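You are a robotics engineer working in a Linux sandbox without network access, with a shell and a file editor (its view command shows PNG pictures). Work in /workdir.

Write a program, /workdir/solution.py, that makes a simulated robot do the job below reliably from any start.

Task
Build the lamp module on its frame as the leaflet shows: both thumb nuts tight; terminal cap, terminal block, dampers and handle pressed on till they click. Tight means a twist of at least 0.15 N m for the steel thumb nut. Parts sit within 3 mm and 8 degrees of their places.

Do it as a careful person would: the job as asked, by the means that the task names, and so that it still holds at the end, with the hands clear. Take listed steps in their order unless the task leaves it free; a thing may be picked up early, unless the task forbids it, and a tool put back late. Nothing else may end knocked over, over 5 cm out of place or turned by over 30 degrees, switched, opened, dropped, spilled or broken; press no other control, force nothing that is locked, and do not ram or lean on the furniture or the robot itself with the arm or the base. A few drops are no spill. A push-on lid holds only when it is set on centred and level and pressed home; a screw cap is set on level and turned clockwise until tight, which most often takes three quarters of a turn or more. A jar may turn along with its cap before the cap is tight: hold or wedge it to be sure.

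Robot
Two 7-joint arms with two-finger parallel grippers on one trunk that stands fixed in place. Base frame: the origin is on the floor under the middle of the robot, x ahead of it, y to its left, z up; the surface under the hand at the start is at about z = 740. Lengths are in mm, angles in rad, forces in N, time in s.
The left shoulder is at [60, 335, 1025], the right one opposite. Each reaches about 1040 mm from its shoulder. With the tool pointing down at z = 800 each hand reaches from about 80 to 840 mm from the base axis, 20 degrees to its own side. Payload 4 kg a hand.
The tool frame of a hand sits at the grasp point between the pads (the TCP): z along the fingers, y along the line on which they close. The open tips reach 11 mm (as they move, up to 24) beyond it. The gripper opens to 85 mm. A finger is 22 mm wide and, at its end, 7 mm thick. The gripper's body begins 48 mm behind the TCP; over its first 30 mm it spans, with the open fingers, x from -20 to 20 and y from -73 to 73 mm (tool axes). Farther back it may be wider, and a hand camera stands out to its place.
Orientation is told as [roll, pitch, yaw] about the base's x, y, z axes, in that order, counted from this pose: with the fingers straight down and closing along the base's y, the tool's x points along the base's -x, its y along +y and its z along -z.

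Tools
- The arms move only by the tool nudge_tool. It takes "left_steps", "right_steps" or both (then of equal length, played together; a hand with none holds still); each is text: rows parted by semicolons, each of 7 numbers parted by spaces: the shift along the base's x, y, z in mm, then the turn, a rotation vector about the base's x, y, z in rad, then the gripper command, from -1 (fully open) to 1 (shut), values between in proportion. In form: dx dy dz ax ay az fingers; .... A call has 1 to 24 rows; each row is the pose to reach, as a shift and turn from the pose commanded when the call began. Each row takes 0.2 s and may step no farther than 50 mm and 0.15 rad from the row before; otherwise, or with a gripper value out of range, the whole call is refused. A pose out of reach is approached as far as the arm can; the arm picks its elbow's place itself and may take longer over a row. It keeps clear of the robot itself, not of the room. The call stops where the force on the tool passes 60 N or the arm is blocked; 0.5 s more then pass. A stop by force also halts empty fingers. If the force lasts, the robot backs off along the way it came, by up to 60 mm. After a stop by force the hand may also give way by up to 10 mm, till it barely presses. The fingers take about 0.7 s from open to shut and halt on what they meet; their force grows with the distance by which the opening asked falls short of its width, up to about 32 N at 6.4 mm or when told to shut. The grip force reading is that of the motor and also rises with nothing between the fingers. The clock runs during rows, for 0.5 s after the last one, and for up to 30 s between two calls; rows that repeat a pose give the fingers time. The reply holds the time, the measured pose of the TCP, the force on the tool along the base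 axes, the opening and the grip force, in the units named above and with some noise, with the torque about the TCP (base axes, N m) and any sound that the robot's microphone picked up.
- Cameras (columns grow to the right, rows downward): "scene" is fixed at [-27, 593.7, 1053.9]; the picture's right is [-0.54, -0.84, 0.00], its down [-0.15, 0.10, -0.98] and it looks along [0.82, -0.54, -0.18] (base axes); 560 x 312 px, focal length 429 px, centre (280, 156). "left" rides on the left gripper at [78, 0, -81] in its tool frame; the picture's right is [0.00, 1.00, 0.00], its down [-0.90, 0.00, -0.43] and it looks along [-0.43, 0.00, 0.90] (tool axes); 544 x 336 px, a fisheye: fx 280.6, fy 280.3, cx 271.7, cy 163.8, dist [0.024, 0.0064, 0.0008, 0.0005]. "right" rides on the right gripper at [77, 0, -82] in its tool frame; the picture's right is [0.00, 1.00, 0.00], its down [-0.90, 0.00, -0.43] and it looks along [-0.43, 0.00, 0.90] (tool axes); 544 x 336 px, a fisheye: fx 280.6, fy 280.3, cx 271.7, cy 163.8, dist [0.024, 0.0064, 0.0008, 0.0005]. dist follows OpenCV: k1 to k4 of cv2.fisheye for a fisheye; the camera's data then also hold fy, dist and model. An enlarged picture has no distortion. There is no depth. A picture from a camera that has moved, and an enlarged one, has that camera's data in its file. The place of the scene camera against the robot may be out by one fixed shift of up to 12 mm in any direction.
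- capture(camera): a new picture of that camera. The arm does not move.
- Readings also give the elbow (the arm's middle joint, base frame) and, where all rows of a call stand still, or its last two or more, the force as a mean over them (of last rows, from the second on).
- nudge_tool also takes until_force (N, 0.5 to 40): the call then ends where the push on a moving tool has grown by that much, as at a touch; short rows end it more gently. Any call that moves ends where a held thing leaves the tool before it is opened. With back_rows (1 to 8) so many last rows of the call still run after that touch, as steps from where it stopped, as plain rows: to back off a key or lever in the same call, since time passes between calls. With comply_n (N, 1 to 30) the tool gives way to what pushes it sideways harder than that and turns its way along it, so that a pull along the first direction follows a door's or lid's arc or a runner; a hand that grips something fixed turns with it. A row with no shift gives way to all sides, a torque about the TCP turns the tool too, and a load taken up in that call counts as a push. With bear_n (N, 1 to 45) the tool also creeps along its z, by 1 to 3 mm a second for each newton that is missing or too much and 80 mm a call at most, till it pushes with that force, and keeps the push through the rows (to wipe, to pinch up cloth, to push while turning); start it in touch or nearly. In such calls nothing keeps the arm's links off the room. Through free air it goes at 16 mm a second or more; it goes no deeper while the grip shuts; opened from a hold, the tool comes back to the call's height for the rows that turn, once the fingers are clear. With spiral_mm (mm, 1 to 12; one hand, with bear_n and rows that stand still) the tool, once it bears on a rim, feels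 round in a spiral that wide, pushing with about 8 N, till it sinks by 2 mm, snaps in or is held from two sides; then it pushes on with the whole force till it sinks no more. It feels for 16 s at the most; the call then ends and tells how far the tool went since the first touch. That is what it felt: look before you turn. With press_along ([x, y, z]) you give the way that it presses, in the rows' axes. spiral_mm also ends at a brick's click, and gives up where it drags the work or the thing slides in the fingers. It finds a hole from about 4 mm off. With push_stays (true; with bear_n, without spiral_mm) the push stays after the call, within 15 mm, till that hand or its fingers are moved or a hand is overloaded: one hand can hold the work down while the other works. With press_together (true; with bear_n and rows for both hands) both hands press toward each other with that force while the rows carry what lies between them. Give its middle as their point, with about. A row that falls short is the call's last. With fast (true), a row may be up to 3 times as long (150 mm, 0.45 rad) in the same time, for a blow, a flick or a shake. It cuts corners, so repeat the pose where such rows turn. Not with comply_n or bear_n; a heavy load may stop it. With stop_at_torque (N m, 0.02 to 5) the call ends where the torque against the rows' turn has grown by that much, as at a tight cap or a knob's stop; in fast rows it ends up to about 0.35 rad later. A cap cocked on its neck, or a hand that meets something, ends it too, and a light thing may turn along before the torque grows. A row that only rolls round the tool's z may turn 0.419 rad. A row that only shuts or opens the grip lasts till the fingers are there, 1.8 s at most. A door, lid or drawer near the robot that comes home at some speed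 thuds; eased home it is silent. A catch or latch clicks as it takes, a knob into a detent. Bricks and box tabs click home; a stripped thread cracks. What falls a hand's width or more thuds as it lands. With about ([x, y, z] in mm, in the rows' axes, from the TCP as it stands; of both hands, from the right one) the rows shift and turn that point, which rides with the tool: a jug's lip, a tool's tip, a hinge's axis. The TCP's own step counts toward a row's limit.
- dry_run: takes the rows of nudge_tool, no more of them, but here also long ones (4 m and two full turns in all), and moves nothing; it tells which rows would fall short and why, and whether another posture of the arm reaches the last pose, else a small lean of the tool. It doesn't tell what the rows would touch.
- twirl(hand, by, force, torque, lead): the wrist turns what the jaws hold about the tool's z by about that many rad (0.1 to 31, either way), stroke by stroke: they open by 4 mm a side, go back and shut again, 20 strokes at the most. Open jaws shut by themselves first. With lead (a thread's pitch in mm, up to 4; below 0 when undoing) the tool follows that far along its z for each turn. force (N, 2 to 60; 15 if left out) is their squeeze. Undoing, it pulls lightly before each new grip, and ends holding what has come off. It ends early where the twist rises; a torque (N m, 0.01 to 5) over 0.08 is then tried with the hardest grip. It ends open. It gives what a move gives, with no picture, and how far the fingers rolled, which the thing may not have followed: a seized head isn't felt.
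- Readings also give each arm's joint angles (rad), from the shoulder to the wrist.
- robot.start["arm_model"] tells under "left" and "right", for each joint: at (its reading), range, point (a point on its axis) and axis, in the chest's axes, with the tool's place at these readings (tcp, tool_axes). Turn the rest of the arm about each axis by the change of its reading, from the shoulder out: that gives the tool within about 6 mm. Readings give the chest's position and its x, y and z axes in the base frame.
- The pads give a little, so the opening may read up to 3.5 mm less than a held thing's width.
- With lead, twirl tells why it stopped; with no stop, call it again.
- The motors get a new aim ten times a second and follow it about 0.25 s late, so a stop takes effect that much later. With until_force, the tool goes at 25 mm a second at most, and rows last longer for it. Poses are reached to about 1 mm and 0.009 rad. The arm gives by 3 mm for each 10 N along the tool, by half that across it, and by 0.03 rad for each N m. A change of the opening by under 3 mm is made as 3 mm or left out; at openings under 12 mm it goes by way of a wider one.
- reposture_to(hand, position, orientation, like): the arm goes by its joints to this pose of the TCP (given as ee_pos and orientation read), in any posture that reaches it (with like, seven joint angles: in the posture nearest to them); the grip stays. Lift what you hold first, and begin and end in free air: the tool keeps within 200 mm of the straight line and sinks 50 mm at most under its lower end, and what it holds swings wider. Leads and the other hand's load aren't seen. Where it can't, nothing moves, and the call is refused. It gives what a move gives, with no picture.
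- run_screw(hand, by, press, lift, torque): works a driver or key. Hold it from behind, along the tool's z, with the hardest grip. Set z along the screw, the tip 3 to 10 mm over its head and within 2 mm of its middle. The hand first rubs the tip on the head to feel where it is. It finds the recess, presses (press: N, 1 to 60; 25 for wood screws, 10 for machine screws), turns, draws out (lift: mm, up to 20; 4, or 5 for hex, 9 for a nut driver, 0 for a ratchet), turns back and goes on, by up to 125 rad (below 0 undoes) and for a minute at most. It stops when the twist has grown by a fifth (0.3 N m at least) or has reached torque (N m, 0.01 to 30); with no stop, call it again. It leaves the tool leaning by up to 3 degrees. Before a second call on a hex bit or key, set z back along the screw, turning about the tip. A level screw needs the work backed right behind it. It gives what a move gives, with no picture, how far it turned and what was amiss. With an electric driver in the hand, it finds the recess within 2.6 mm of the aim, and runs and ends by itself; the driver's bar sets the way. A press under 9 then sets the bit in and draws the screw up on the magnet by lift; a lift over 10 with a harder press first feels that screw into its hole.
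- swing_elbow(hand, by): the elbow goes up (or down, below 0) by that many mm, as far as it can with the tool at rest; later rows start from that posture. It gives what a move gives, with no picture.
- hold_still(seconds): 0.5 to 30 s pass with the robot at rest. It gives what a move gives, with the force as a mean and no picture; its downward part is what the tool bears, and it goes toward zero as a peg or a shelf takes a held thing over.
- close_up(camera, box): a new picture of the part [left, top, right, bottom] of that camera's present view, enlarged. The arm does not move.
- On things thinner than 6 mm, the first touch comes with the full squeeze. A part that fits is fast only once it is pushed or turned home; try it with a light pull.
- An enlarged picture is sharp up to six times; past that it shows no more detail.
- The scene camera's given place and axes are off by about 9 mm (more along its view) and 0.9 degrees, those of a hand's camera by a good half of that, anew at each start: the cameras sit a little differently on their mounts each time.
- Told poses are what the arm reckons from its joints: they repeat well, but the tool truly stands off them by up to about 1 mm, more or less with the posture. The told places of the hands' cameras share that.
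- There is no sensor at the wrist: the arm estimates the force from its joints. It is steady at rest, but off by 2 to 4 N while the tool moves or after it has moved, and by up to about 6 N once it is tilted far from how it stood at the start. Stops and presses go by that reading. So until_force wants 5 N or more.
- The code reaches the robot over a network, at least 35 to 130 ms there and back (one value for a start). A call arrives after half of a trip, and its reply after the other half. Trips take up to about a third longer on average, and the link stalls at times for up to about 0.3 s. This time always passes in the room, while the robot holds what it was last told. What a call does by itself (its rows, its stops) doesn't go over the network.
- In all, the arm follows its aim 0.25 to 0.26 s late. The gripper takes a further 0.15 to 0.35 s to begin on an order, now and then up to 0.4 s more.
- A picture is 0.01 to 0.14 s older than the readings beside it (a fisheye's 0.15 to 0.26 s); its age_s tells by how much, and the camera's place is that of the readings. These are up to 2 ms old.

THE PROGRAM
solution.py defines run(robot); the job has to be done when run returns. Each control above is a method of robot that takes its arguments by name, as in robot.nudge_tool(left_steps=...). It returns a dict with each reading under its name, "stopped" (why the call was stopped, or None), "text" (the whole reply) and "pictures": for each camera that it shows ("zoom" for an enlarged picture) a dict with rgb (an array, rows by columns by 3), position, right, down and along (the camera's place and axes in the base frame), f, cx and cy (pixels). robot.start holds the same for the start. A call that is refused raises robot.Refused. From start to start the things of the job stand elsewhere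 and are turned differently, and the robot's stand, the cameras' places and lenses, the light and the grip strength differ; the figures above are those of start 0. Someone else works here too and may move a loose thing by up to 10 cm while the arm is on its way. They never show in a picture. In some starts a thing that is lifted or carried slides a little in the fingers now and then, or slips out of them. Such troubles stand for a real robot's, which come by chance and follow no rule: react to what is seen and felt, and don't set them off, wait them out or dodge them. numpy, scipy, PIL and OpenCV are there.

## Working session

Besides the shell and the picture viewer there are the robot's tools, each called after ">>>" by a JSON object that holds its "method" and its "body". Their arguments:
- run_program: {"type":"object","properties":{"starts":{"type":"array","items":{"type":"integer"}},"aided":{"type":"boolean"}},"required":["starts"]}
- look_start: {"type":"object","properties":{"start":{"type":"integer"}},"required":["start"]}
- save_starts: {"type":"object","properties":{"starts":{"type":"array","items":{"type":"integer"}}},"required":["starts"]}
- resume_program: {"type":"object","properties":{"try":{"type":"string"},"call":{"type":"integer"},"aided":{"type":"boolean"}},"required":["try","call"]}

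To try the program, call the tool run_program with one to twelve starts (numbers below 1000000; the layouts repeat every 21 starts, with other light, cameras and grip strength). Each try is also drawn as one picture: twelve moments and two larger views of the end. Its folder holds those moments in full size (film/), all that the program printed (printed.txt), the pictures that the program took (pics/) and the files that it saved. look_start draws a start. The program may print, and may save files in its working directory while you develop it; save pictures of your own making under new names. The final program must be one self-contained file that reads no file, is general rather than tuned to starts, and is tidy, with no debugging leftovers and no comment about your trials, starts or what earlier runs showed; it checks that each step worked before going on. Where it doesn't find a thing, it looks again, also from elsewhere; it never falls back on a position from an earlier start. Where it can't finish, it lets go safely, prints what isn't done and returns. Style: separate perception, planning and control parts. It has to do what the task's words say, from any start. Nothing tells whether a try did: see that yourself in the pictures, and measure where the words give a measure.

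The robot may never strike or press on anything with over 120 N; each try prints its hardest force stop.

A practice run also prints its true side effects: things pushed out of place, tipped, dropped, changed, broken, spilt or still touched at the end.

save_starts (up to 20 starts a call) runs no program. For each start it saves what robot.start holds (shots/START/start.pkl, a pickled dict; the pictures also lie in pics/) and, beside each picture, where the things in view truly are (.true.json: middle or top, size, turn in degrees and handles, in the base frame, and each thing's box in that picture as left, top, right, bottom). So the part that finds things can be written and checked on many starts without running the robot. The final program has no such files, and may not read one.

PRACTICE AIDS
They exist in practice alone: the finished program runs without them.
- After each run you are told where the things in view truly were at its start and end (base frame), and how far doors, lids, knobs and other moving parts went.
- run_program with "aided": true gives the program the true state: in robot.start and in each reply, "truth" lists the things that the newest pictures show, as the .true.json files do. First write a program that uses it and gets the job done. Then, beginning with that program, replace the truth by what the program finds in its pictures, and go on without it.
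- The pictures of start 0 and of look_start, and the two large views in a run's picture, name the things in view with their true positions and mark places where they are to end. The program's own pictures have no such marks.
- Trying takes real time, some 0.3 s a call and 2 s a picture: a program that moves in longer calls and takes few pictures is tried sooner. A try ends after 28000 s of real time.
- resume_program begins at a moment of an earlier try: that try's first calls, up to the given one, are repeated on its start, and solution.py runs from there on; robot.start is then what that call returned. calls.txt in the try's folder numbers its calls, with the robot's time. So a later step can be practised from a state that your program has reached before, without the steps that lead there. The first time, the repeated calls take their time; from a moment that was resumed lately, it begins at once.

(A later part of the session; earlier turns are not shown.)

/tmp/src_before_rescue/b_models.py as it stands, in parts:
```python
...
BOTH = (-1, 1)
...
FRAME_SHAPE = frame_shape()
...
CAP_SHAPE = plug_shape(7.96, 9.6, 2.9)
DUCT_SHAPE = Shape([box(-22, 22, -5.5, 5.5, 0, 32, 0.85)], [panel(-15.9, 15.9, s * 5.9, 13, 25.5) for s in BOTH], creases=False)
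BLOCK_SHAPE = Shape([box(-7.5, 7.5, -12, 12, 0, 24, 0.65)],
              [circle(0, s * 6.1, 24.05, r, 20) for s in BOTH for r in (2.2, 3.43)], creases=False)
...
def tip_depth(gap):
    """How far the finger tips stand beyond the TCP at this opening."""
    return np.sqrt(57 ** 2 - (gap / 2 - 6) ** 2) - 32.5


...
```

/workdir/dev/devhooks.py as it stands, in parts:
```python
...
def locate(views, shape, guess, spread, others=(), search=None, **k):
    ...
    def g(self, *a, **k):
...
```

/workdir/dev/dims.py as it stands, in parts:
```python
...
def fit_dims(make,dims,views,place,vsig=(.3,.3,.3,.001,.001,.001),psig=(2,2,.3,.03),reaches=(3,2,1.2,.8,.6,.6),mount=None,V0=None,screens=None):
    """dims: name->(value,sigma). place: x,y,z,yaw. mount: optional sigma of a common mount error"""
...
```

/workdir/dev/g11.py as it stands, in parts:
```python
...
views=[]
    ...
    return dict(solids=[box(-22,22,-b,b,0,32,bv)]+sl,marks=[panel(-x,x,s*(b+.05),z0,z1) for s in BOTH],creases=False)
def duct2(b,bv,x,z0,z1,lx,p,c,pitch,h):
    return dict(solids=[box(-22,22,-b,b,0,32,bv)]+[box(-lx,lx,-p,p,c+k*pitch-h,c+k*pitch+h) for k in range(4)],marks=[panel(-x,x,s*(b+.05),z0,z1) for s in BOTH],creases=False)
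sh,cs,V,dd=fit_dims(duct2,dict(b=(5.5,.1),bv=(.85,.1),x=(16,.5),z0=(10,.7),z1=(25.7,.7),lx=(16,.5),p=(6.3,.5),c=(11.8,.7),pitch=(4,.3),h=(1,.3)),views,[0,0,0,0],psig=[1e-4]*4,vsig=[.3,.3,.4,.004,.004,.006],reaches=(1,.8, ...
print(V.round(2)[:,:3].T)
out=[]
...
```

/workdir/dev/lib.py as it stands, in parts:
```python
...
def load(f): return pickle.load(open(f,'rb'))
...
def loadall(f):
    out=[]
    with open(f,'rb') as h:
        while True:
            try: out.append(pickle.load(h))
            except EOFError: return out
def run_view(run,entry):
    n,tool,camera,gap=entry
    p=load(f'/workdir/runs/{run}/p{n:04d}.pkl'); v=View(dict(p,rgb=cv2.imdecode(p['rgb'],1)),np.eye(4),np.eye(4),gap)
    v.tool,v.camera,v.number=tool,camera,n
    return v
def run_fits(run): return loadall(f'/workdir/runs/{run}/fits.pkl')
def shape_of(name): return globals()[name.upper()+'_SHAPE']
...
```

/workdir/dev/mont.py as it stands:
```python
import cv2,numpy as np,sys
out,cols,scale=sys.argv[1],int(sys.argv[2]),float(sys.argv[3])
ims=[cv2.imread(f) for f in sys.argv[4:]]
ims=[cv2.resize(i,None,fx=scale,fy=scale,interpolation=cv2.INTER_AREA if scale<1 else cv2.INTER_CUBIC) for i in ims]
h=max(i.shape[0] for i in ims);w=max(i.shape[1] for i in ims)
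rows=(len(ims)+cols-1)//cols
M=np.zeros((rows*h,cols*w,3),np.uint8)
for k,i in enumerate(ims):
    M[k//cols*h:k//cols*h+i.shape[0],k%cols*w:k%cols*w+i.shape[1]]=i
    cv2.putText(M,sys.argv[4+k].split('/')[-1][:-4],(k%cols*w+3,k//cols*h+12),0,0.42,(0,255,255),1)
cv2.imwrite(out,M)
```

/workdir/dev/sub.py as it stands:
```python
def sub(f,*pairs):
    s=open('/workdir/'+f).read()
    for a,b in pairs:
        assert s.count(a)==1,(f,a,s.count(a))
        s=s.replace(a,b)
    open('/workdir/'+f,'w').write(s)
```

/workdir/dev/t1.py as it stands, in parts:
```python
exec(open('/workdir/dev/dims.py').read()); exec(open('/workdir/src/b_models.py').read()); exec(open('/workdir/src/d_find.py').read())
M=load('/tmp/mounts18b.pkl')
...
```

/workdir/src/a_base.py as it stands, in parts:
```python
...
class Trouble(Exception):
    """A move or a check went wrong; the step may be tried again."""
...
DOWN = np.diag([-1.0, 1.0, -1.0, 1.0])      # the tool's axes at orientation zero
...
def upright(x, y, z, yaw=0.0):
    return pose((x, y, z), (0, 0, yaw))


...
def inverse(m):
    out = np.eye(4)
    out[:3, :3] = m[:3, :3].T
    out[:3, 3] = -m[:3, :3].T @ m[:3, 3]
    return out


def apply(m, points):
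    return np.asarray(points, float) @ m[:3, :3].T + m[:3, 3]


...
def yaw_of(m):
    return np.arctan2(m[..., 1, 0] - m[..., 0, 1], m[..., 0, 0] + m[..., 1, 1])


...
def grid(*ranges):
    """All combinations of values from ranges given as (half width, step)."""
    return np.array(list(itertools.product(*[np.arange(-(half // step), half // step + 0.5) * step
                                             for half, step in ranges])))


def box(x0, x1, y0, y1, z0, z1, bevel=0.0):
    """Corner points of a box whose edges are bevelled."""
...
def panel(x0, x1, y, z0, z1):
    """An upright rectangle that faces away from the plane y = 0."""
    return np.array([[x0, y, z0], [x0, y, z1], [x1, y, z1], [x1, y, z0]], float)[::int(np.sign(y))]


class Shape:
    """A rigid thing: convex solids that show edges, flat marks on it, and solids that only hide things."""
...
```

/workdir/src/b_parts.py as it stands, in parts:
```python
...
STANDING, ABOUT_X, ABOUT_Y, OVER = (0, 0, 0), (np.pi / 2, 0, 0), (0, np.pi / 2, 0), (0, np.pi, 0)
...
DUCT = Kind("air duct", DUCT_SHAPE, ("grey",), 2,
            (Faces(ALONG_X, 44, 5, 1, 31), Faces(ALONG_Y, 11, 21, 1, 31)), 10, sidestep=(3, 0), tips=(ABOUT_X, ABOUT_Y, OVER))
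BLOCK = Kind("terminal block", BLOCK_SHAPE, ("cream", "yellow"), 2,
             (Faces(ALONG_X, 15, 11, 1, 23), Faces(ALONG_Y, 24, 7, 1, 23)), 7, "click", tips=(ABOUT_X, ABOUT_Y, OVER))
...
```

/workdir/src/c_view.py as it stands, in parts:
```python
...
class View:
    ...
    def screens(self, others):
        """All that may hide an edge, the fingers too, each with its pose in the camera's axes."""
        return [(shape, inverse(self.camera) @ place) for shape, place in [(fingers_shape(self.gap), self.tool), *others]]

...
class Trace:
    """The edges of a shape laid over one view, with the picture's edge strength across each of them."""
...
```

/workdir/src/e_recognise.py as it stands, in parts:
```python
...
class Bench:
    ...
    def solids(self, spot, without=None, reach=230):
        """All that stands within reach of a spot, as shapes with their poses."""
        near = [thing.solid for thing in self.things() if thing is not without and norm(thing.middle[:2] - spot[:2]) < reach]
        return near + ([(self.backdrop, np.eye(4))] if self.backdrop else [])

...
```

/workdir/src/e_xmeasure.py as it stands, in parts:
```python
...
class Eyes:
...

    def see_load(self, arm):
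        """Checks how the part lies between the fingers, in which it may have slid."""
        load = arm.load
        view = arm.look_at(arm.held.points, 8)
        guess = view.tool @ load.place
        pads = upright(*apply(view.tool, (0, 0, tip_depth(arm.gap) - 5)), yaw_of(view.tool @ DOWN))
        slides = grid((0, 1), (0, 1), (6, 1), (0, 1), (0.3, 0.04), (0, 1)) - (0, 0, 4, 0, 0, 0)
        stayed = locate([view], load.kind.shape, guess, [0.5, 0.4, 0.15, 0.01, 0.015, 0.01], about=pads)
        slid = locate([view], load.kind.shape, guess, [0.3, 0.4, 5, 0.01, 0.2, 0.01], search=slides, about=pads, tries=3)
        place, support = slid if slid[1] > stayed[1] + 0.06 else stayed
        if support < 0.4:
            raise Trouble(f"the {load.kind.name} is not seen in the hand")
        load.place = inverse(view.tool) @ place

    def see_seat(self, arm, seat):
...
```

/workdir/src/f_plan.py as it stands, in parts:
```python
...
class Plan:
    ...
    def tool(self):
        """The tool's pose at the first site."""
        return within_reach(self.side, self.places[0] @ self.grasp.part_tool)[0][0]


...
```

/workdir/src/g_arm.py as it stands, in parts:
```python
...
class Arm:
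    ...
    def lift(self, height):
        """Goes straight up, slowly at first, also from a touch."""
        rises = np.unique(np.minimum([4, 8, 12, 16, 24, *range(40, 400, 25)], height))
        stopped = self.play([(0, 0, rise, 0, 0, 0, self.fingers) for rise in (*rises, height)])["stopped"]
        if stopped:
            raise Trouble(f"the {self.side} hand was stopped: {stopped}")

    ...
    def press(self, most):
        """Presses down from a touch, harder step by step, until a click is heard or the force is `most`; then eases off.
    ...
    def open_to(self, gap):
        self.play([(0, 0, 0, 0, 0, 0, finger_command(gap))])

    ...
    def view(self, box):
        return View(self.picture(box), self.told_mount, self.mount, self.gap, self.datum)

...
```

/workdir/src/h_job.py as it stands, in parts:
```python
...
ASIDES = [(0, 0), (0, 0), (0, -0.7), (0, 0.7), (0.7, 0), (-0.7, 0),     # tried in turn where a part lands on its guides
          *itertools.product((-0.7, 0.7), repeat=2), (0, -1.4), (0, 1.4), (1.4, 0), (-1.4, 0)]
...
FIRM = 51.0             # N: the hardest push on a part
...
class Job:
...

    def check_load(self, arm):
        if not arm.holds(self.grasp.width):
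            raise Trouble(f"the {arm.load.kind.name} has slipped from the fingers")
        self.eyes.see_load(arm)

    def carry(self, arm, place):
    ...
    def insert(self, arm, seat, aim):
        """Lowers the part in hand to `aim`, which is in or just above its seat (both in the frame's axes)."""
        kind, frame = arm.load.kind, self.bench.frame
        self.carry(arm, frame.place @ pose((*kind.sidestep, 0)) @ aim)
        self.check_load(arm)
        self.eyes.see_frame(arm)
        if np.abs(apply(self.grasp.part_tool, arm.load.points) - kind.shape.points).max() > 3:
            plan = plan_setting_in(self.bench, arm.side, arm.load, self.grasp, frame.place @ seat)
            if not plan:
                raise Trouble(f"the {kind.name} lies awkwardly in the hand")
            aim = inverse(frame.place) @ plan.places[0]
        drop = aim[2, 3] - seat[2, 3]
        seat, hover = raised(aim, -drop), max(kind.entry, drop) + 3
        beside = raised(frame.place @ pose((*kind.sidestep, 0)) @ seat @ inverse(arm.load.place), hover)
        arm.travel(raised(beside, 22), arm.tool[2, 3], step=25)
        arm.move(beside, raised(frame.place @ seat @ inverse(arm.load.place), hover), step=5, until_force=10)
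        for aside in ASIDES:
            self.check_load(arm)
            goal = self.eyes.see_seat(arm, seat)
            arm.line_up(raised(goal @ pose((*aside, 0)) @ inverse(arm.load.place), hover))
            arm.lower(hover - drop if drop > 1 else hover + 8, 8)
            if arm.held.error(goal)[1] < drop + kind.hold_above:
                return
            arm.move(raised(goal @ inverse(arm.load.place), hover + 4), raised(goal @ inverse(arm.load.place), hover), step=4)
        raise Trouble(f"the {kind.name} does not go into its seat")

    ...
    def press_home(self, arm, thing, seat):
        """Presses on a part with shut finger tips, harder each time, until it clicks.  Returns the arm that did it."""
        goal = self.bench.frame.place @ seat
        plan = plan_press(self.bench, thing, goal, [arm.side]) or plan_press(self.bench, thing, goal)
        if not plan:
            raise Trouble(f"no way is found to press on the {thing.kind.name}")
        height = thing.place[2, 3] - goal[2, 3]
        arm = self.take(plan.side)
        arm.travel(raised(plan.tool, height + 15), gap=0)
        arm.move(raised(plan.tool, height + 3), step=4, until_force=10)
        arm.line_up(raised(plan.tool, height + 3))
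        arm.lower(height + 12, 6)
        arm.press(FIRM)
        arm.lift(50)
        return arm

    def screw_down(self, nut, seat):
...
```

View /tmp/m.png

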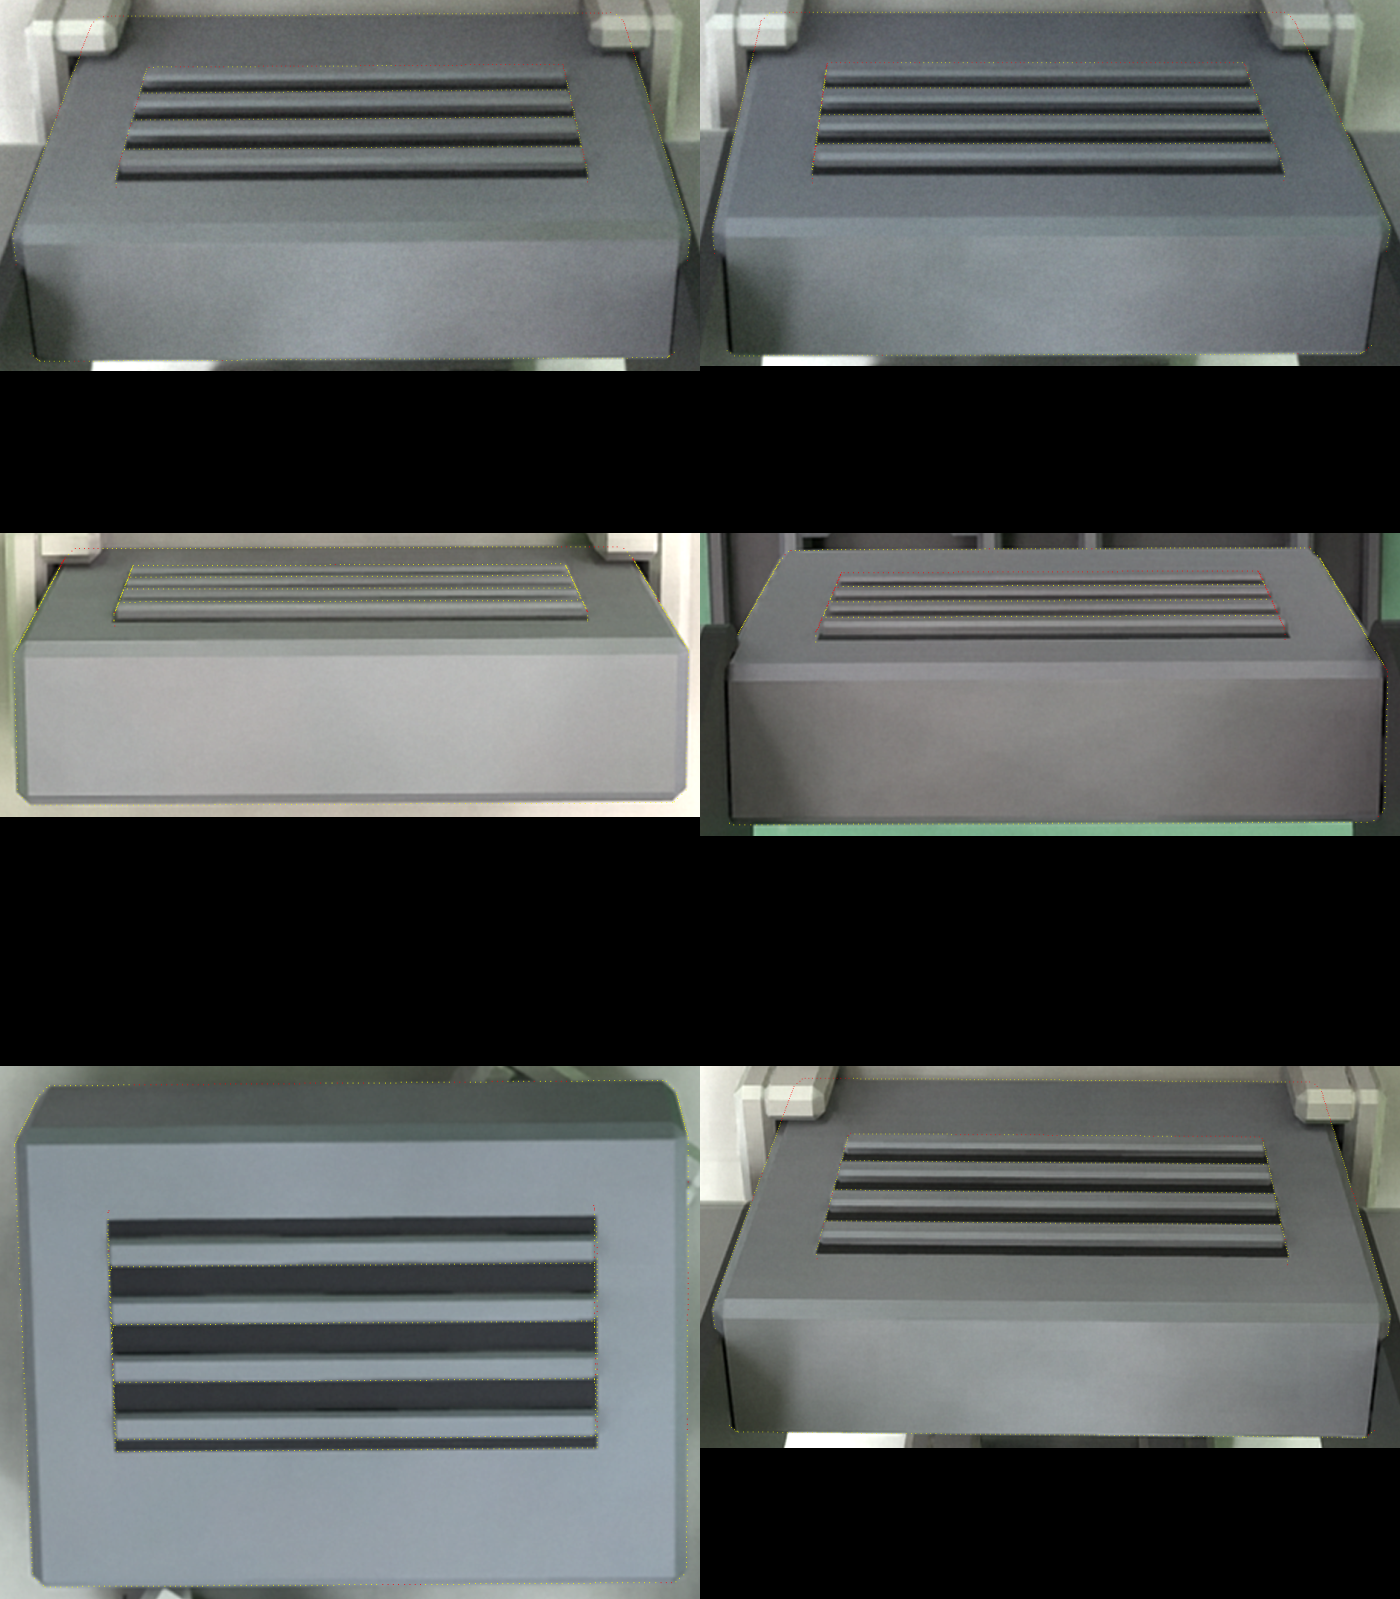

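```bash
cd /workdir; python3 - <<'E'
s=open('dev/g11.py').read()
a=s.index('def duct2'); b=s.index("print(V.round")
s=s[:a]+'''def duct2(b,bv,x,z0,z1,p,c,h):
    zs=[z0]+[c+4*k+s*h for k in range(4) for s in BOTH]+[z1]
    return dict(solids=[box(-22,22,-b,b,0,32,bv)]+[box(-x,x,-p,p,c+k*4-h,c+k*4+h) for k in range(4)],marks=[panel(-x,x,s*(b+.05),lo,hi) for s in BOTH for lo,hi in zip(zs[::2],zs[1::2])],creases=False)
sh,cs,V,dd=fit_dims(duct2,dict(b=(5.5,.03),bv=(.85,.1),x=(15.9,.3),z0=(10.1,.3),z1=(26,.4),p=(6.4,.3),c=(12,.3),h=(.8,.2)),views,[0,0,0,0],psig=[1e-4]*4,vsig=[.3,.5,.5,.004,.004,.006],reaches=(.8,.6,.6,.5,.5),screens=lambda k,c: views[k].screens([]))
'''+s[b:]
open('dev/g11.py','w').write(s)
E
OMP_NUM_THREADS=1 python3 dev/g11.py
```

```text
b=5.55(0.01) bv=0.87(0.01) x=15.93(0.01) z0=10.15(0.02) z1=26.20(0.02) p=6.39(0.01) c=12.19(0.01) h=0.82(0.01)
place [-0.  0.  0. -0.] mount [ 0.  0. -0.  0. -0. -0.] support [0.78, 0.8, 0.8, 0.8, 0.77, 0.71, 0.79, 0.78, 0.8, 0.78, 0.83, 0.86, 0.78, 0.81, 0.84, 0.87]
[[ 0.03  0.04 -0.03 -0.06  0.24  0.03 -0.21 -0.01  0.04  0.23  0.04 -0.04
   0.08  0.03  0.03 -0.01]
 [ 0.17  0.05  0.31  0.34  0.35  0.34  0.22  0.39  1.84  2.25  0.33  0.48
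   0.61  0.55  0.3   0.13]
 [-0.14 -0.21 -0.07 -0.03 -0.01 -0.57 -0.28 -0.26 -0.54 -0.43 -0.14  0.03
   0.15  0.11 -0.21 -0.1 ]]
```

View /tmp/m.png

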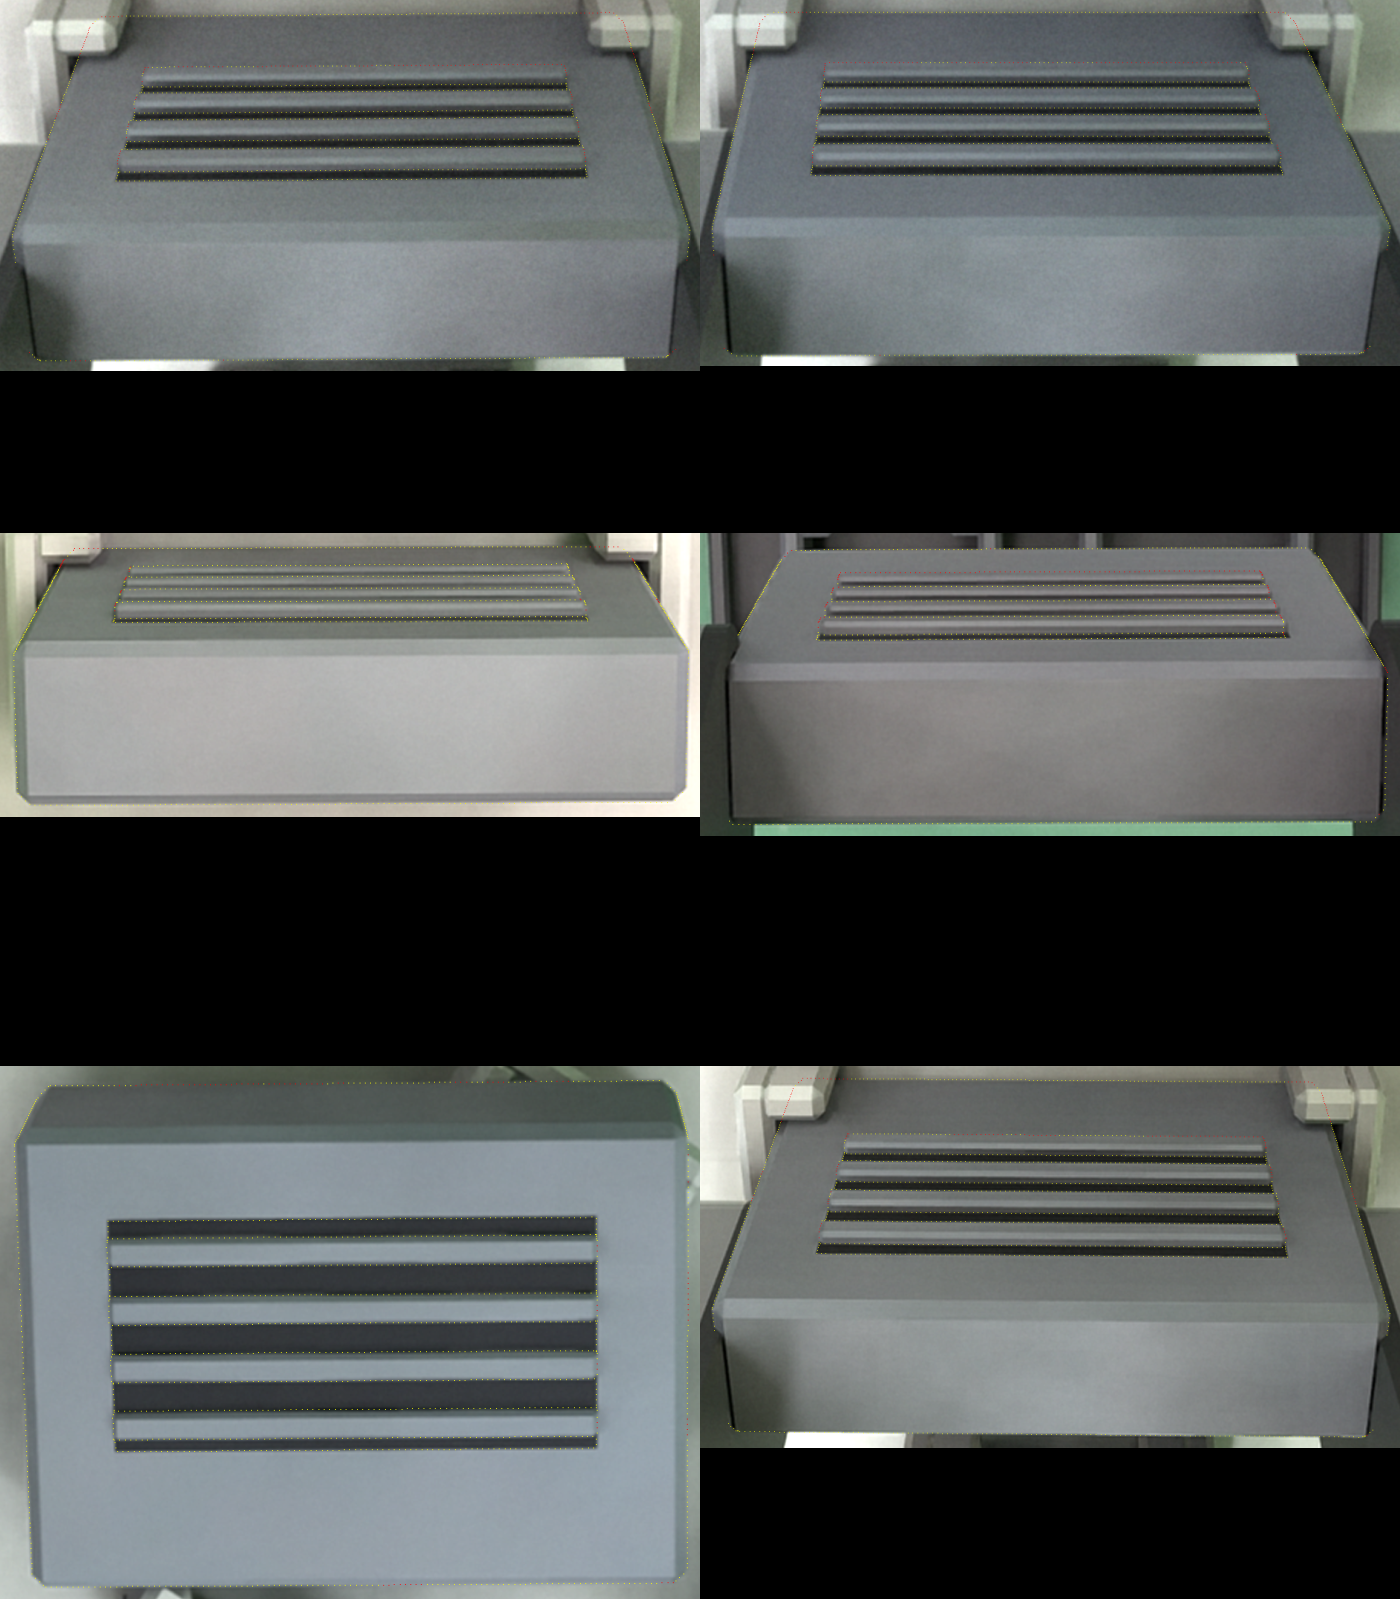

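```bash
cd /workdir; python3 - <<'E'
exec(open('dev/sub.py').read())
sub('src/b_models.py',("""DUCT_SHAPE = Shape([box(-22, 22, -5.5, 5.5, 0, 32, 0.85)], [panel(-15.9, 15.9, s * 5.9, 13, 25.5) for s in BOTH], creases=False)
""","""DUCT_SHAPE = Shape([box(-22, 22, -5.53, 5.53, 0, 32, 0.87)] + [box(-16, 16, -6.4, 6.4, z, z + 1.64) for z in 11.33 + 4 * np.arange(4)],
                   [panel(-16, 16, s * 5.58, max(z, 10.1), min(z + 2.36, 26.15)) for z in 8.97 + 4 * np.arange(5) for s in BOTH],
                   creases=False)
"""))
sub('src/b_parts.py',("sidestep=(3, 0), tips=(ABOUT_X, ABOUT_Y, OVER))","sidestep=(3, 0),\n            tips=(ABOUT_X, ABOUT_Y, OVER), bearing=1)"))
E
cat > dev/l1.py <<'E'
# in-hand fits: clean (carry height) against hover, with occluders
exec(open('/workdir/dev/lib.py').read())
import collections
def fit(view,shape,prev,others):
    guess=view.tool@prev
    pads = upright(*apply(view.tool, (0, 0, tip_depth(view.gap) - 5)), yaw_of(view.tool @ DOWN))
    slides = grid((0, 1), (0, 1), (6, 1), (0, 1), (0.3, 0.04), (0, 1)) - (0, 0, 4, 0, 0, 0)
    a=locate([view], shape, guess, [0.5, 0.4, 0.15, 0.01, 0.015, 0.01], others, about=pads)
    b=locate([view], shape, guess, [0.3, 0.4, 5, 0.01, 0.2, 0.01], others, search=slides, about=pads, tries=3)
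    n=[len(Trace(view,shape,inverse(view.camera)@guess,view.screens(o),0.6).edges) for o in (others,[])]
    return a,b,n[0]/max(n[1],1),pads
res=collections.defaultdict(list)
for run in sys.argv[1:]:
    fs=run_fits(run); clean=None
    for i,f in enumerate(fs):
        if f['about'] is None: 
            if f['shape']!='frame' and f['shape']!='lamp': clean=None
            continue
        if f['search']: continue
        fr=next((g for g in fs[i:] if g['shape']=='frame'),None)
        if fr is None: break
        v=run_view(run,f['views'][0]); sh=shape_of(f['shape'])
        others=[(FRAME_SHAPE,fr['place'])]+[(shape_of(n),p) for n,p in fr['others'][:-1]]
        if f['guess'][2,3]>830:
            a,b,sh_,pads=fit(v,sh,inverse(v.tool)@f['guess'],others); p=b[0] if b[1]>a[1]+.06 else a[0]; clean=(f['shape'],inverse(v.tool)@p); continue
        if clean is None or clean[0]!=f['shape']: continue
        a,b,share,pads=fit(v,sh,clean[1],others); g=v.tool@clean[1]
        d=lambda p: (pads[:3,:3].T@(p[:3,3]-g[:3,3]))
        res[f['shape']].append((run[-2:],f['views'][0][0],share,a[1],b[1],*d(a[0]),*d(b[0])))
        clean=None
for k,r in res.items():
    print(k)
    for x in r: print('   %s #%d vis %.2f s %.2f %.2f  stayed %5.2f %5.2f %5.2f  slid %5.2f %5.2f %5.2f'%x)
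E
(OMP_NUM_THREADS=1 python3 dev/l1.py 018_start22 018_start32 018_start34 018_start33 > /tmp/a1.txt & OMP_NUM_THREADS=1 python3 dev/l1.py 021_start48 021_start49 021_start54 018_start23 > /tmp/a2.txt; wait); paste /tmp/a1.txt /tmp/a2.txt | expand -t 90 | cut -c1-180
```

```text
glass                                                                                     glass
   22 #85 vis 1.00 s 0.81 0.81  stayed -0.01 -0.01  0.05  slid -0.04 -0.01  0.08             48 #85 vis 1.00 s 0.82 0.82  stayed  0.01 -0.01  0.01  slid  0.01 -0.01  0.02
   32 #71 vis 1.00 s 0.89 0.89  stayed  0.00 -0.00  0.03  slid -0.01 -0.00  0.05             49 #93 vis 1.00 s 0.87 0.87  stayed -0.04  0.00  0.07  slid -0.07  0.00  0.10
   34 #86 vis 1.00 s 0.74 0.74  stayed -0.03  0.04  0.03  slid -0.06  0.04  0.07             54 #86 vis 1.00 s 0.87 0.87  stayed  0.02 -0.02  0.00  slid  0.02 -0.02  0.01
   33 #85 vis 1.00 s 0.87 0.87  stayed  0.05 -0.00 -0.04  slid  0.07  0.00 -0.06             23 #123 vis 1.00 s 0.77 0.76  stayed -0.11 -0.01  0.01  slid -0.13 -0.00  0.05
lamp                                                                                      lamp
   22 #114 vis 1.00 s 0.78 0.78  stayed -0.07 -0.03  0.09  slid -0.08 -0.03  0.21            48 #114 vis 1.00 s 0.77 0.77  stayed -0.10  0.03  0.08  slid -0.13  0.03  0.18
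   32 #98 vis 1.00 s 0.79 0.79  stayed -0.05  0.02  0.05  slid -0.06  0.02  0.13             49 #120 vis 1.00 s 0.81 0.81  stayed -0.02  0.00  0.01  slid -0.02  0.00  0.02
   34 #114 vis 1.00 s 0.79 0.80  stayed -0.05  0.00  0.09  slid -0.08  0.01  0.24            54 #137 vis 1.00 s 0.79 0.78  stayed -0.08  0.02  0.07  slid -0.09  0.02  0.16
   33 #114 vis 1.00 s 0.82 0.83  stayed -0.02 -0.03  0.07  slid -0.04 -0.03  0.16            23 #152 vis 1.00 s 0.78 0.78  stayed -0.05 -0.06 -0.01  slid -0.04 -0.06 -0.05
screen                                                                                    screen
   22 #143 vis 0.92 s 0.78 0.79  stayed  0.02  0.04 -0.06  slid  0.09  0.03 -0.09            48 #143 vis 1.00 s 0.73 0.74  stayed  0.01  0.04 -0.11  slid  0.04  0.04 -0.48
   22 #171 vis 1.00 s 0.73 0.70  stayed  0.03  0.12 -0.17  slid  1.17  0.02 -0.19            48 #291 vis 1.00 s 0.67 0.69  stayed  0.06  0.04 -0.17  slid  0.11  0.06 -0.83
   32 #127 vis 1.00 s 0.78 0.78  stayed -0.01 -0.01 -0.08  slid  0.02 -0.00 -0.17            49 #146 vis 1.00 s 0.71 0.72  stayed  0.03  0.02 -0.16  slid  0.18  0.04 -0.78
   32 #156 vis 1.00 s 0.76 0.76  stayed  0.02  0.02 -0.17  slid  0.09  0.04 -0.42            49 #175 vis 1.00 s 0.66 0.68  stayed  0.09  0.09 -0.21  slid  0.22  0.10 -1.04
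   34 #144 vis 1.00 s 0.73 0.73  stayed  0.02  0.00 -0.08  slid  0.06 -0.01 -0.43            54 #164 vis 0.88 s 0.78 0.79  stayed  0.08  0.03 -0.18  slid  0.15  0.02 -0.34
   34 #172 vis 1.00 s 0.71 0.72  stayed  0.04  0.01 -0.08  slid  0.06  0.01 -0.48            54 #195 vis 1.00 s 0.70 0.64  stayed  0.07  0.01 -0.23  slid  1.12 -0.04  0.27
   33 #143 vis 0.92 s 0.79 0.79  stayed  0.05  0.01 -0.15  slid  0.09  0.00 -0.29            23 #179 vis 1.00 s 0.74 0.75  stayed -0.01  0.04 -0.10  slid  0.11 -0.02 -0.43
   33 #171 vis 1.00 s 0.72 0.71  stayed  0.01 -0.02 -0.23  slid  0.21 -0.06 -1.07            23 #209 vis 1.00 s 0.72 0.73  stayed  0.05  0.07 -0.24  slid  0.19  0.04 -1.01
plate                                                                                     plate
   22 #221 vis 0.94 s 0.60 0.60  stayed  0.31  0.07  0.20  slid  0.15  0.07  0.44            48 #429 vis 0.95 s 0.58 0.60  stayed  0.30 -0.01  0.14  slid  0.19 -0.01  0.35
   32 #184 vis 0.96 s 0.65 0.65  stayed  0.38 -0.03  0.06  slid  0.29 -0.01  0.17            49 #205 vis 0.95 s 0.70 0.72  stayed -0.04  0.01  0.24  slid -0.16 -0.01  0.58
   34 #202 vis 0.96 s 0.67 0.69  stayed  0.01  0.05  0.21  slid -0.12  0.04  0.53            54 #221 vis 0.95 s 0.65 0.66  stayed  0.38  0.01  0.13  slid  0.25 -0.00  0.36
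   33 #208 vis 0.96 s 0.64 0.66  stayed  0.27 -0.01  0.16  slid  0.17 -0.03  0.35            23 #237 vis 0.96 s 0.69 0.69  stayed -0.06  0.02  0.15  slid -0.14  0.00  0.36
nut                                                                                       nut
   22 #305 vis 1.00 s 0.62 0.62  stayed  0.05 -0.00 -0.07  slid  0.11 -0.00 -0.16            48 #623 vis 1.00 s 0.58 0.58  stayed  0.05 -0.00 -0.07  slid  0.16  0.00 -0.27
   22 #422 vis 1.00 s 0.61 0.61  stayed -0.02  0.04 -0.00  slid  0.03  0.04 -0.09            49 #231 vis 1.00 s 0.63 0.63  stayed -0.00 -0.02  0.03  slid -0.04 -0.02  0.09
   32 #211 vis 1.00 s 0.56 0.57  stayed  0.04 -0.00 -0.03  slid  0.09  0.00 -0.14            54 #248 vis 1.00 s 0.62 0.62  stayed  0.07 -0.01 -0.06  slid  0.14 -0.01 -0.18
   32 #316 vis 1.00 s 0.60 0.60  stayed  0.02  0.01 -0.08  slid  0.20  0.01 -0.45            54 #474 vis 1.00 s 0.60 0.60  stayed  0.04  0.03 -0.03  slid  0.07  0.02 -0.08
   34 #228 vis 1.00 s 0.61 0.61  stayed  0.01  0.02  0.02  slid -0.01  0.02  0.05            23 #264 vis 1.00 s 0.61 0.62  stayed  0.08 -0.03 -0.09  slid  0.19 -0.02 -0.29
   34 #336 vis 1.00 s 0.58 0.59  stayed -0.01 -0.00 -0.00  slid  0.05 -0.02 -0.14            23 #370 vis 1.00 s 0.58 0.60  stayed  0.02  0.01 -0.07  slid  0.17  0.03 -0.42
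   33 #237 vis 1.00 s 0.63 0.63  stayed  0.08 -0.02 -0.07  slid  0.16 -0.01 -0.24         cap
   33 #357 vis 1.00 s 0.62 0.63  stayed -0.01 -0.01 -0.02  slid -0.01 -0.00 -0.03            48 #1373 vis 1.00 s 0.77 0.77  stayed -0.02 -0.02  0.01  slid -0.03 -0.02  0.04
cap                                                                                          49 #749 vis 1.00 s 0.81 0.81  stayed  0.00  0.00  0.04  slid -0.05 -0.00  0.47
   22 #636 vis 1.00 s 0.76 0.77  stayed  0.04 -0.01 -0.03  slid  0.07 -0.02 -0.24            54 #620 vis 1.00 s 0.63 0.64  stayed  0.03  0.08 -0.06  slid  0.16  0.09 -0.45
   32 #626 vis 1.00 s 0.75 0.76  stayed  0.02  0.00 -0.07  slid  0.10 -0.00 -0.26            23 #511 vis 1.00 s 0.87 0.87  stayed  0.00 -0.00 -0.01  slid  0.02 -0.00 -0.05
   34 #484 vis 1.00 s 0.85 0.84  stayed -0.01 -0.01 -0.02  slid -0.00 -0.01 -0.04         duct
   33 #519 vis 1.00 s 0.80 0.82  stayed  0.01  0.03 -0.05  slid  0.04  0.03 -0.14            48 #1420 vis 1.00 s 0.66 0.66  stayed  0.86  0.44 -0.10  slid  0.93  0.49 -0.17
duct                                                                                         49 #791 vis 0.91 s 0.54 0.74  stayed  0.64 -0.01 -0.37  slid  2.88  0.03 -2.67
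   22 #681 vis 0.38 s 0.77 0.76  stayed  0.27  0.06 -0.12  slid  0.36  0.14 -0.25            49 #1028 vis 1.00 s 0.85 0.63  stayed  0.01 -0.01 -0.09  slid  4.52 -0.70  3.63
   32 #674 vis 0.36 s 0.75 0.74  stayed -0.07  0.02  0.04  slid -0.15  0.01  0.02            54 #862 vis 0.36 s 0.73 0.65  stayed -0.03 -0.05 -0.01  slid  1.14 -0.12  0.39
   34 #525 vis 0.50 s 0.69 0.69  stayed  0.12  0.05 -0.03  slid  0.14  0.03 -0.25            23 #558 vis 0.35 s 0.64 0.65  stayed  0.07  0.13 -0.09  slid  0.15  0.17 -0.29
   33 #563 vis 0.34 s 0.81 0.80  stayed -0.06  0.00  0.02  slid  0.38  0.14  0.11         card
block                                                                                        48 #2130 vis 1.00 s 0.78 0.78  stayed -0.04  0.00  0.03  slid -0.12  0.00  0.21
   22 #717 vis 0.89 s 0.85 0.88  stayed -0.01 -0.03 -0.11  slid  0.09 -0.04 -0.38            49 #2683 vis 1.00 s 0.90 0.91  stayed -0.03 -0.00  0.03  slid -0.11 -0.00  0.23
   32 #739 vis 0.85 s 0.90 0.90  stayed  0.00  0.08 -0.05  slid  0.05  0.10 -0.15            54 #1285 vis 1.00 s 0.79 0.79  stayed -0.01 -0.02 -0.03  slid  0.05 -0.02 -0.17
   34 #553 vis 1.00 s 0.86 0.85  stayed  0.01  0.02 -0.02  slid  0.02  0.02 -0.06            23 #633 vis 1.00 s 0.79 0.79  stayed  0.14 -0.01 -0.06  slid  0.15 -0.02 -0.01
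   33 #597 vis 0.82 s 0.86 0.87  stayed  0.04  0.07 -0.11  slid  0.16  0.10 -0.32         damper
card                                                                                         48 #2288 vis 0.89 s 0.39 0.38  stayed  0.02 -0.00 -0.00  slid  0.05 -0.00 -0.00
   22 #771 vis 1.00 s 0.79 0.79  stayed  0.09  0.03 -0.08  slid  0.14  0.03 -0.18            48 #2415 vis 0.77 s 0.20 0.22  stayed  0.29  0.23  0.03  slid -0.96  0.45  0.75
   32 #785 vis 1.00 s 0.79 0.79  stayed  0.11 -0.03 -0.13  slid  0.22 -0.01 -0.34            48 #2542 vis 0.78 s 0.21 0.22  stayed  0.19  0.18  0.01  slid -1.14  0.39  0.66
   34 #600 vis 1.00 s 0.78 0.81  stayed -0.05  0.03  0.11  slid -0.15  0.03  0.55            48 #2669 vis 0.78 s 0.66 0.66  stayed  0.03  0.05  0.00  slid -0.01  0.05  0.03
   33 #658 vis 1.00 s 0.77 0.77  stayed  0.06  0.04 -0.03  slid  0.07  0.04 -0.11            49 #2712 vis 0.86 s 0.59 0.66  stayed -0.06  0.19  0.12  slid -0.28  0.22  0.43
damper                                                                                       49 #2875 vis 1.00 s 0.71 0.72  stayed -0.09 -0.02  0.06  slid -0.18 -0.02  0.20
   22 #800 vis 0.81 s 0.68 0.68  stayed -0.04  0.05  0.01  slid -0.05  0.05  0.08            54 #1322 vis 0.77 s 0.69 0.71  stayed -0.03  0.03 -0.01  slid  0.01  0.03 -0.04
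   22 #842 vis 0.86 s 0.63 0.64  stayed  0.00  0.00  0.02  slid -0.03  0.00  0.08            54 #1592 vis 1.00 s 0.73 0.72  stayed -0.02  0.03  0.04  slid -0.12  0.04  0.27
   32 #812 vis 0.80 s 0.67 0.68  stayed  0.00  0.02 -0.00  slid  0.02  0.01  0.04            23 #719 vis 0.52 s 0.73 0.73  stayed -0.03  0.06  0.01  slid -0.22  0.10  0.05
   32 #857 vis 0.89 s 0.68 0.59  stayed -0.01  0.00 -0.01  slid  2.07  0.01  0.11            23 #787 vis 1.00 s 0.77 0.78  stayed -0.04 -0.02 -0.01  slid -0.08 -0.02  0.06
   34 #629 vis 0.80 s 0.67 0.67  stayed -0.01 -0.03  0.02  slid -0.01 -0.03  0.09         handle
   34 #673 vis 1.00 s 0.76 0.77  stayed -0.01  0.03  0.02  slid -0.08  0.04  0.16            49 #3078 vis 1.00 s 0.90 0.91  stayed -0.14 -0.00  0.08  slid -0.19  0.00  0.26
   34 #783 vis 1.00 s 0.77 0.78  stayed -0.06  0.02  0.08  slid -0.18  0.03  0.29            54 #1893 vis 1.00 s 0.85 0.85  stayed -0.13 -0.02 -0.00  slid -0.12 -0.02 -0.05
   33 #685 vis 0.74 s 0.69 0.62  stayed -0.04  0.01  0.03  slid -0.06  0.00  0.37            23 #836 vis 1.00 s 0.87 0.86  stayed -0.07  0.01 -0.06  slid -0.03  0.01 -0.39
   33 #727 vis 1.00 s 0.80 0.79  stayed -0.04 -0.02  0.04  slid -0.09 -0.02  0.17         block
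handle                                                                                       54 #1080 vis 0.83 s 0.83 0.84  stayed  0.02  0.07 -0.12  slid  0.18  0.09 -0.34
   22 #885 vis 1.00 s 0.89 0.89  stayed -0.07 -0.02  0.00  slid -0.07 -0.02  0.03            23 #587 vis 0.89 s 0.82 0.84  stayed -0.01  0.01 -0.10  slid  0.06  0.02 -0.33
   32 #900 vis 1.00 s 0.85 0.85  stayed -0.05 -0.06 -0.03  slid -0.04 -0.05 -0.13         
   34 #844 vis 1.00 s 0.87 0.87  stayed -0.10  0.00 -0.01  slid -0.10  0.00 -0.03         
   33 #771 vis 1.00 s 0.88 0.92  stayed -0.11 -0.01 -0.03  slid -0.13  0.01  0.06         
```

```bash
cd /workdir; R=runs/021_start48; ls $R/o22[78]* $R/o241*; python3 dev/mont.py /tmp/m.png 4 0.7 $R/o2283_damper.jpg $R/o2284_frame.jpg $R/o2288_damper.jpg $R/o2415_damper.jpg
```

```text
runs/021_start48/o2274_damper.jpg
runs/021_start48/o2279_damper.jpg
runs/021_start48/o2283_damper.jpg
runs/021_start48/o2284_frame.jpg
runs/021_start48/o2288_damper.jpg
runs/021_start48/o2410_damper.jpg
runs/021_start48/o2411_frame.jpg
runs/021_start48/o2415_damper.jpg
```

View /tmp/m.png

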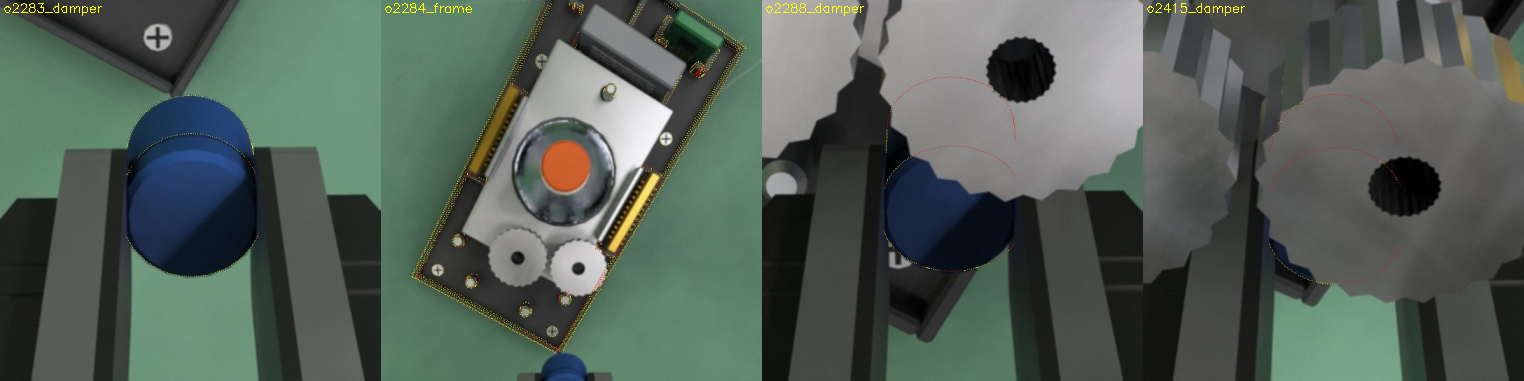

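```bash
cd /workdir; python3 - <<'E'
exec(open('dev/sub.py').read())
sub('src/e_xmeasure.py',("""        stayed = locate([view], load.kind.shape, guess, [0.5, 0.4, 0.15, 0.01, 0.015, 0.01], about=pads)
        slid = locate([view], load.kind.shape, guess, [0.3, 0.4, 5, 0.01, 0.2, 0.01], search=slides, about=pads, tries=3)
        place, support = slid if slid[1] > stayed[1] + 0.06 else stayed
        if support < 0.4:
            raise Trouble(f"the {load.kind.name} is not seen in the hand")
        load.place = inverse(view.tool) @ place
""","""        others = self.bench.solids(guess[:3, 3], reach=130)
        stayed = locate([view], load.kind.shape, guess, [0.5, 0.4, 0.15, 0.01, 0.015, 0.01], others, about=pads)
        slid = locate([view], load.kind.shape, guess, [0.3, 0.4, 5, 0.01, 0.2, 0.01], others, slides, pads, tries=3)
        place, support = slid if slid[1] > stayed[1] + 0.06 else stayed
        if support > 0.4:
            load.place = inverse(view.tool) @ place
        elif in_the_open:
            raise Trouble(f"the {load.kind.name} is not seen in the hand")
"""),("""    def see_load(self, arm):
        \"\"\"Checks how the part lies between the fingers, in which it may have slid.\"\"\"
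""","""    def see_load(self, arm, in_the_open):
        \"\"\"Checks how the part lies between the fingers, in which it may have slid.  Among other things it may be hidden.\"\"\"
"""))
sub('src/h_job.py',("""    def check_load(self, arm):""","""    def check_load(self, arm, in_the_open=True):"""),
("        self.eyes.see_load(arm)\n","        self.eyes.see_load(arm, in_the_open)\n"),
("""        for aside in ASIDES:
            self.check_load(arm)
""","""        as_carried = arm.load.place
        for aside in ASIDES:
            arm.load.place = as_carried
            self.check_load(arm, in_the_open=False)
"""),
("""        arm.press(FIRM)
        arm.lift(50)
""","""        arm.press(FIRM)
        arm.lift(max(Arm.CLEAR - arm.tool[2, 3], 30))
        arm.open_to(63)
"""))
E
cat > /tmp/z.py <<'E'
exec(open('/workdir/dev/lib.py').read())
for run in sorted(glob.glob('/workdir/runs/02[01]_*')):
    try: S=loadall(run+'/strays.pkl')
    except FileNotFoundError: print(run,'none'); continue
    try: T=loadall(run+'/truths.pkl')
    except FileNotFoundError: T=[]
    print(run,len(S),sum(s['found'] is not None for s in S),len(T),sum(len(t[1])>0 for t in T))
T=loadall('/workdir/runs/021_start48/truths.pkl'); print([t for t in T if t[0]==960][0][1][:3])
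E
python3 /tmp/z.py; cat dev/s1.py | head -40
```

```text
/workdir/runs/020_start43 5 5 622 622
/workdir/runs/020_start45 4 4 605 605
/workdir/runs/020_start46 4 4 599 599
/workdir/runs/021_start48 139 14 4060 4060
/workdir/runs/021_start49 75 12 3106 3106
/workdir/runs/021_start51 15 12 1832 1803
/workdir/runs/021_start52 11 11 1459 1346
/workdir/runs/021_start54 16 14 1921 1921
/workdir/runs/021_start55 40 27 4254 4254
[{'name': 'lamp frame', 'centre': [672.0, 55.0, 759.0], 'size': [175.0, 90.0, 38.0], 'yaw': -81.0, 'tilt': 0, 'foot_top_z': [740.0, 778.0]}, {'name': 'front glass', 'centre': [672.0, 59.0, 751.0], 'size': [32.0, 32.0, 10.0], 'yaw': -81.0, 'tilt': 0, 'foot_top_z': [746.0, 756.0]}, {'name': 'vent screen', 'centre': [707.0, 64.0, 760.0], 'size': [40.0, 5.0, 28.0], 'yaw': -81.0, 'tilt': 0, 'foot_top_z': [746.0, 774.0]}]
"""find_stray on the side views of a drop run"""
import sys; sys.path.insert(0,'/workdir/dev')
from lib import *
import lib
run=sys.argv[1]; want=sys.argv[2].split(',') if len(sys.argv)>2 else None
d=load(f'/workdir/runs/{run}/drops.pkl'); ims=[]; out={}
tiles=[run_view(run,e) for s in d['surveys'] for e in s]
stands=[]
for t in d['truth']:
    p=upright(*t['centre'][:2],TABLE,np.radians(t['yaw']))
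    if t['name']=='lamp frame': stands.append(Thing(FRAME,p@pose((-3.5,0,0))))
    if 'holder' in t['name']: stands.append(Thing(HOLDER,p))
for t,views in d['close']:
    if want and not any(w in t['name'] for w in want): continue
    kind=NAMES[t['name']]; views=[run_view(run,e) for e in views]; spot=np.array(t['centre'])+[5,-4,0]
    if 'top' not in d: views=best_views(tiles,Thing(kind,pose(spot)),1)+views
    t0=time.time(); th=find_stray(views,Thing(kind,upright(*spot[:2],TABLE)),stands)
    if th is None: print(t['name'],t['centre'],t['tilt'],'NOT FOUND'); continue
    print(t['name'],t['centre'],t['tilt'],'->',apply(th.place,kind.centre).round(1),np.degrees(tilt_of(th.place)).round(),np.round(evidence(views,th,[s.solid for s in stands]),2),'%.0fs'%(time.time()-t0),flush=True)
    out[t['name'],tuple(t['centre'])]=th.place
    for k in range(3):
        v=views[min(k,len(views)-1)]; c=v.project(np.array(t['centre']))[0]; r=int(30*v.focal[0]/norm(v.camera[:3,3]-t['centre'])); z=max(1,round(110/r))
        im=draw(v,kind.shape,th.place,[s.solid for s in stands],k=z)
        ims.append(cv2.resize(cv2.getRectSubPix(im,(2*r*z,2*r*z),tuple(map(float,c*z))),(230,230),interpolation=cv2.INTER_AREA))
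pickle.dump(out,open(f'/tmp/poses_{run}.pkl','wb'))
montage(ims,6,f'/tmp/s_{run}.png')
```

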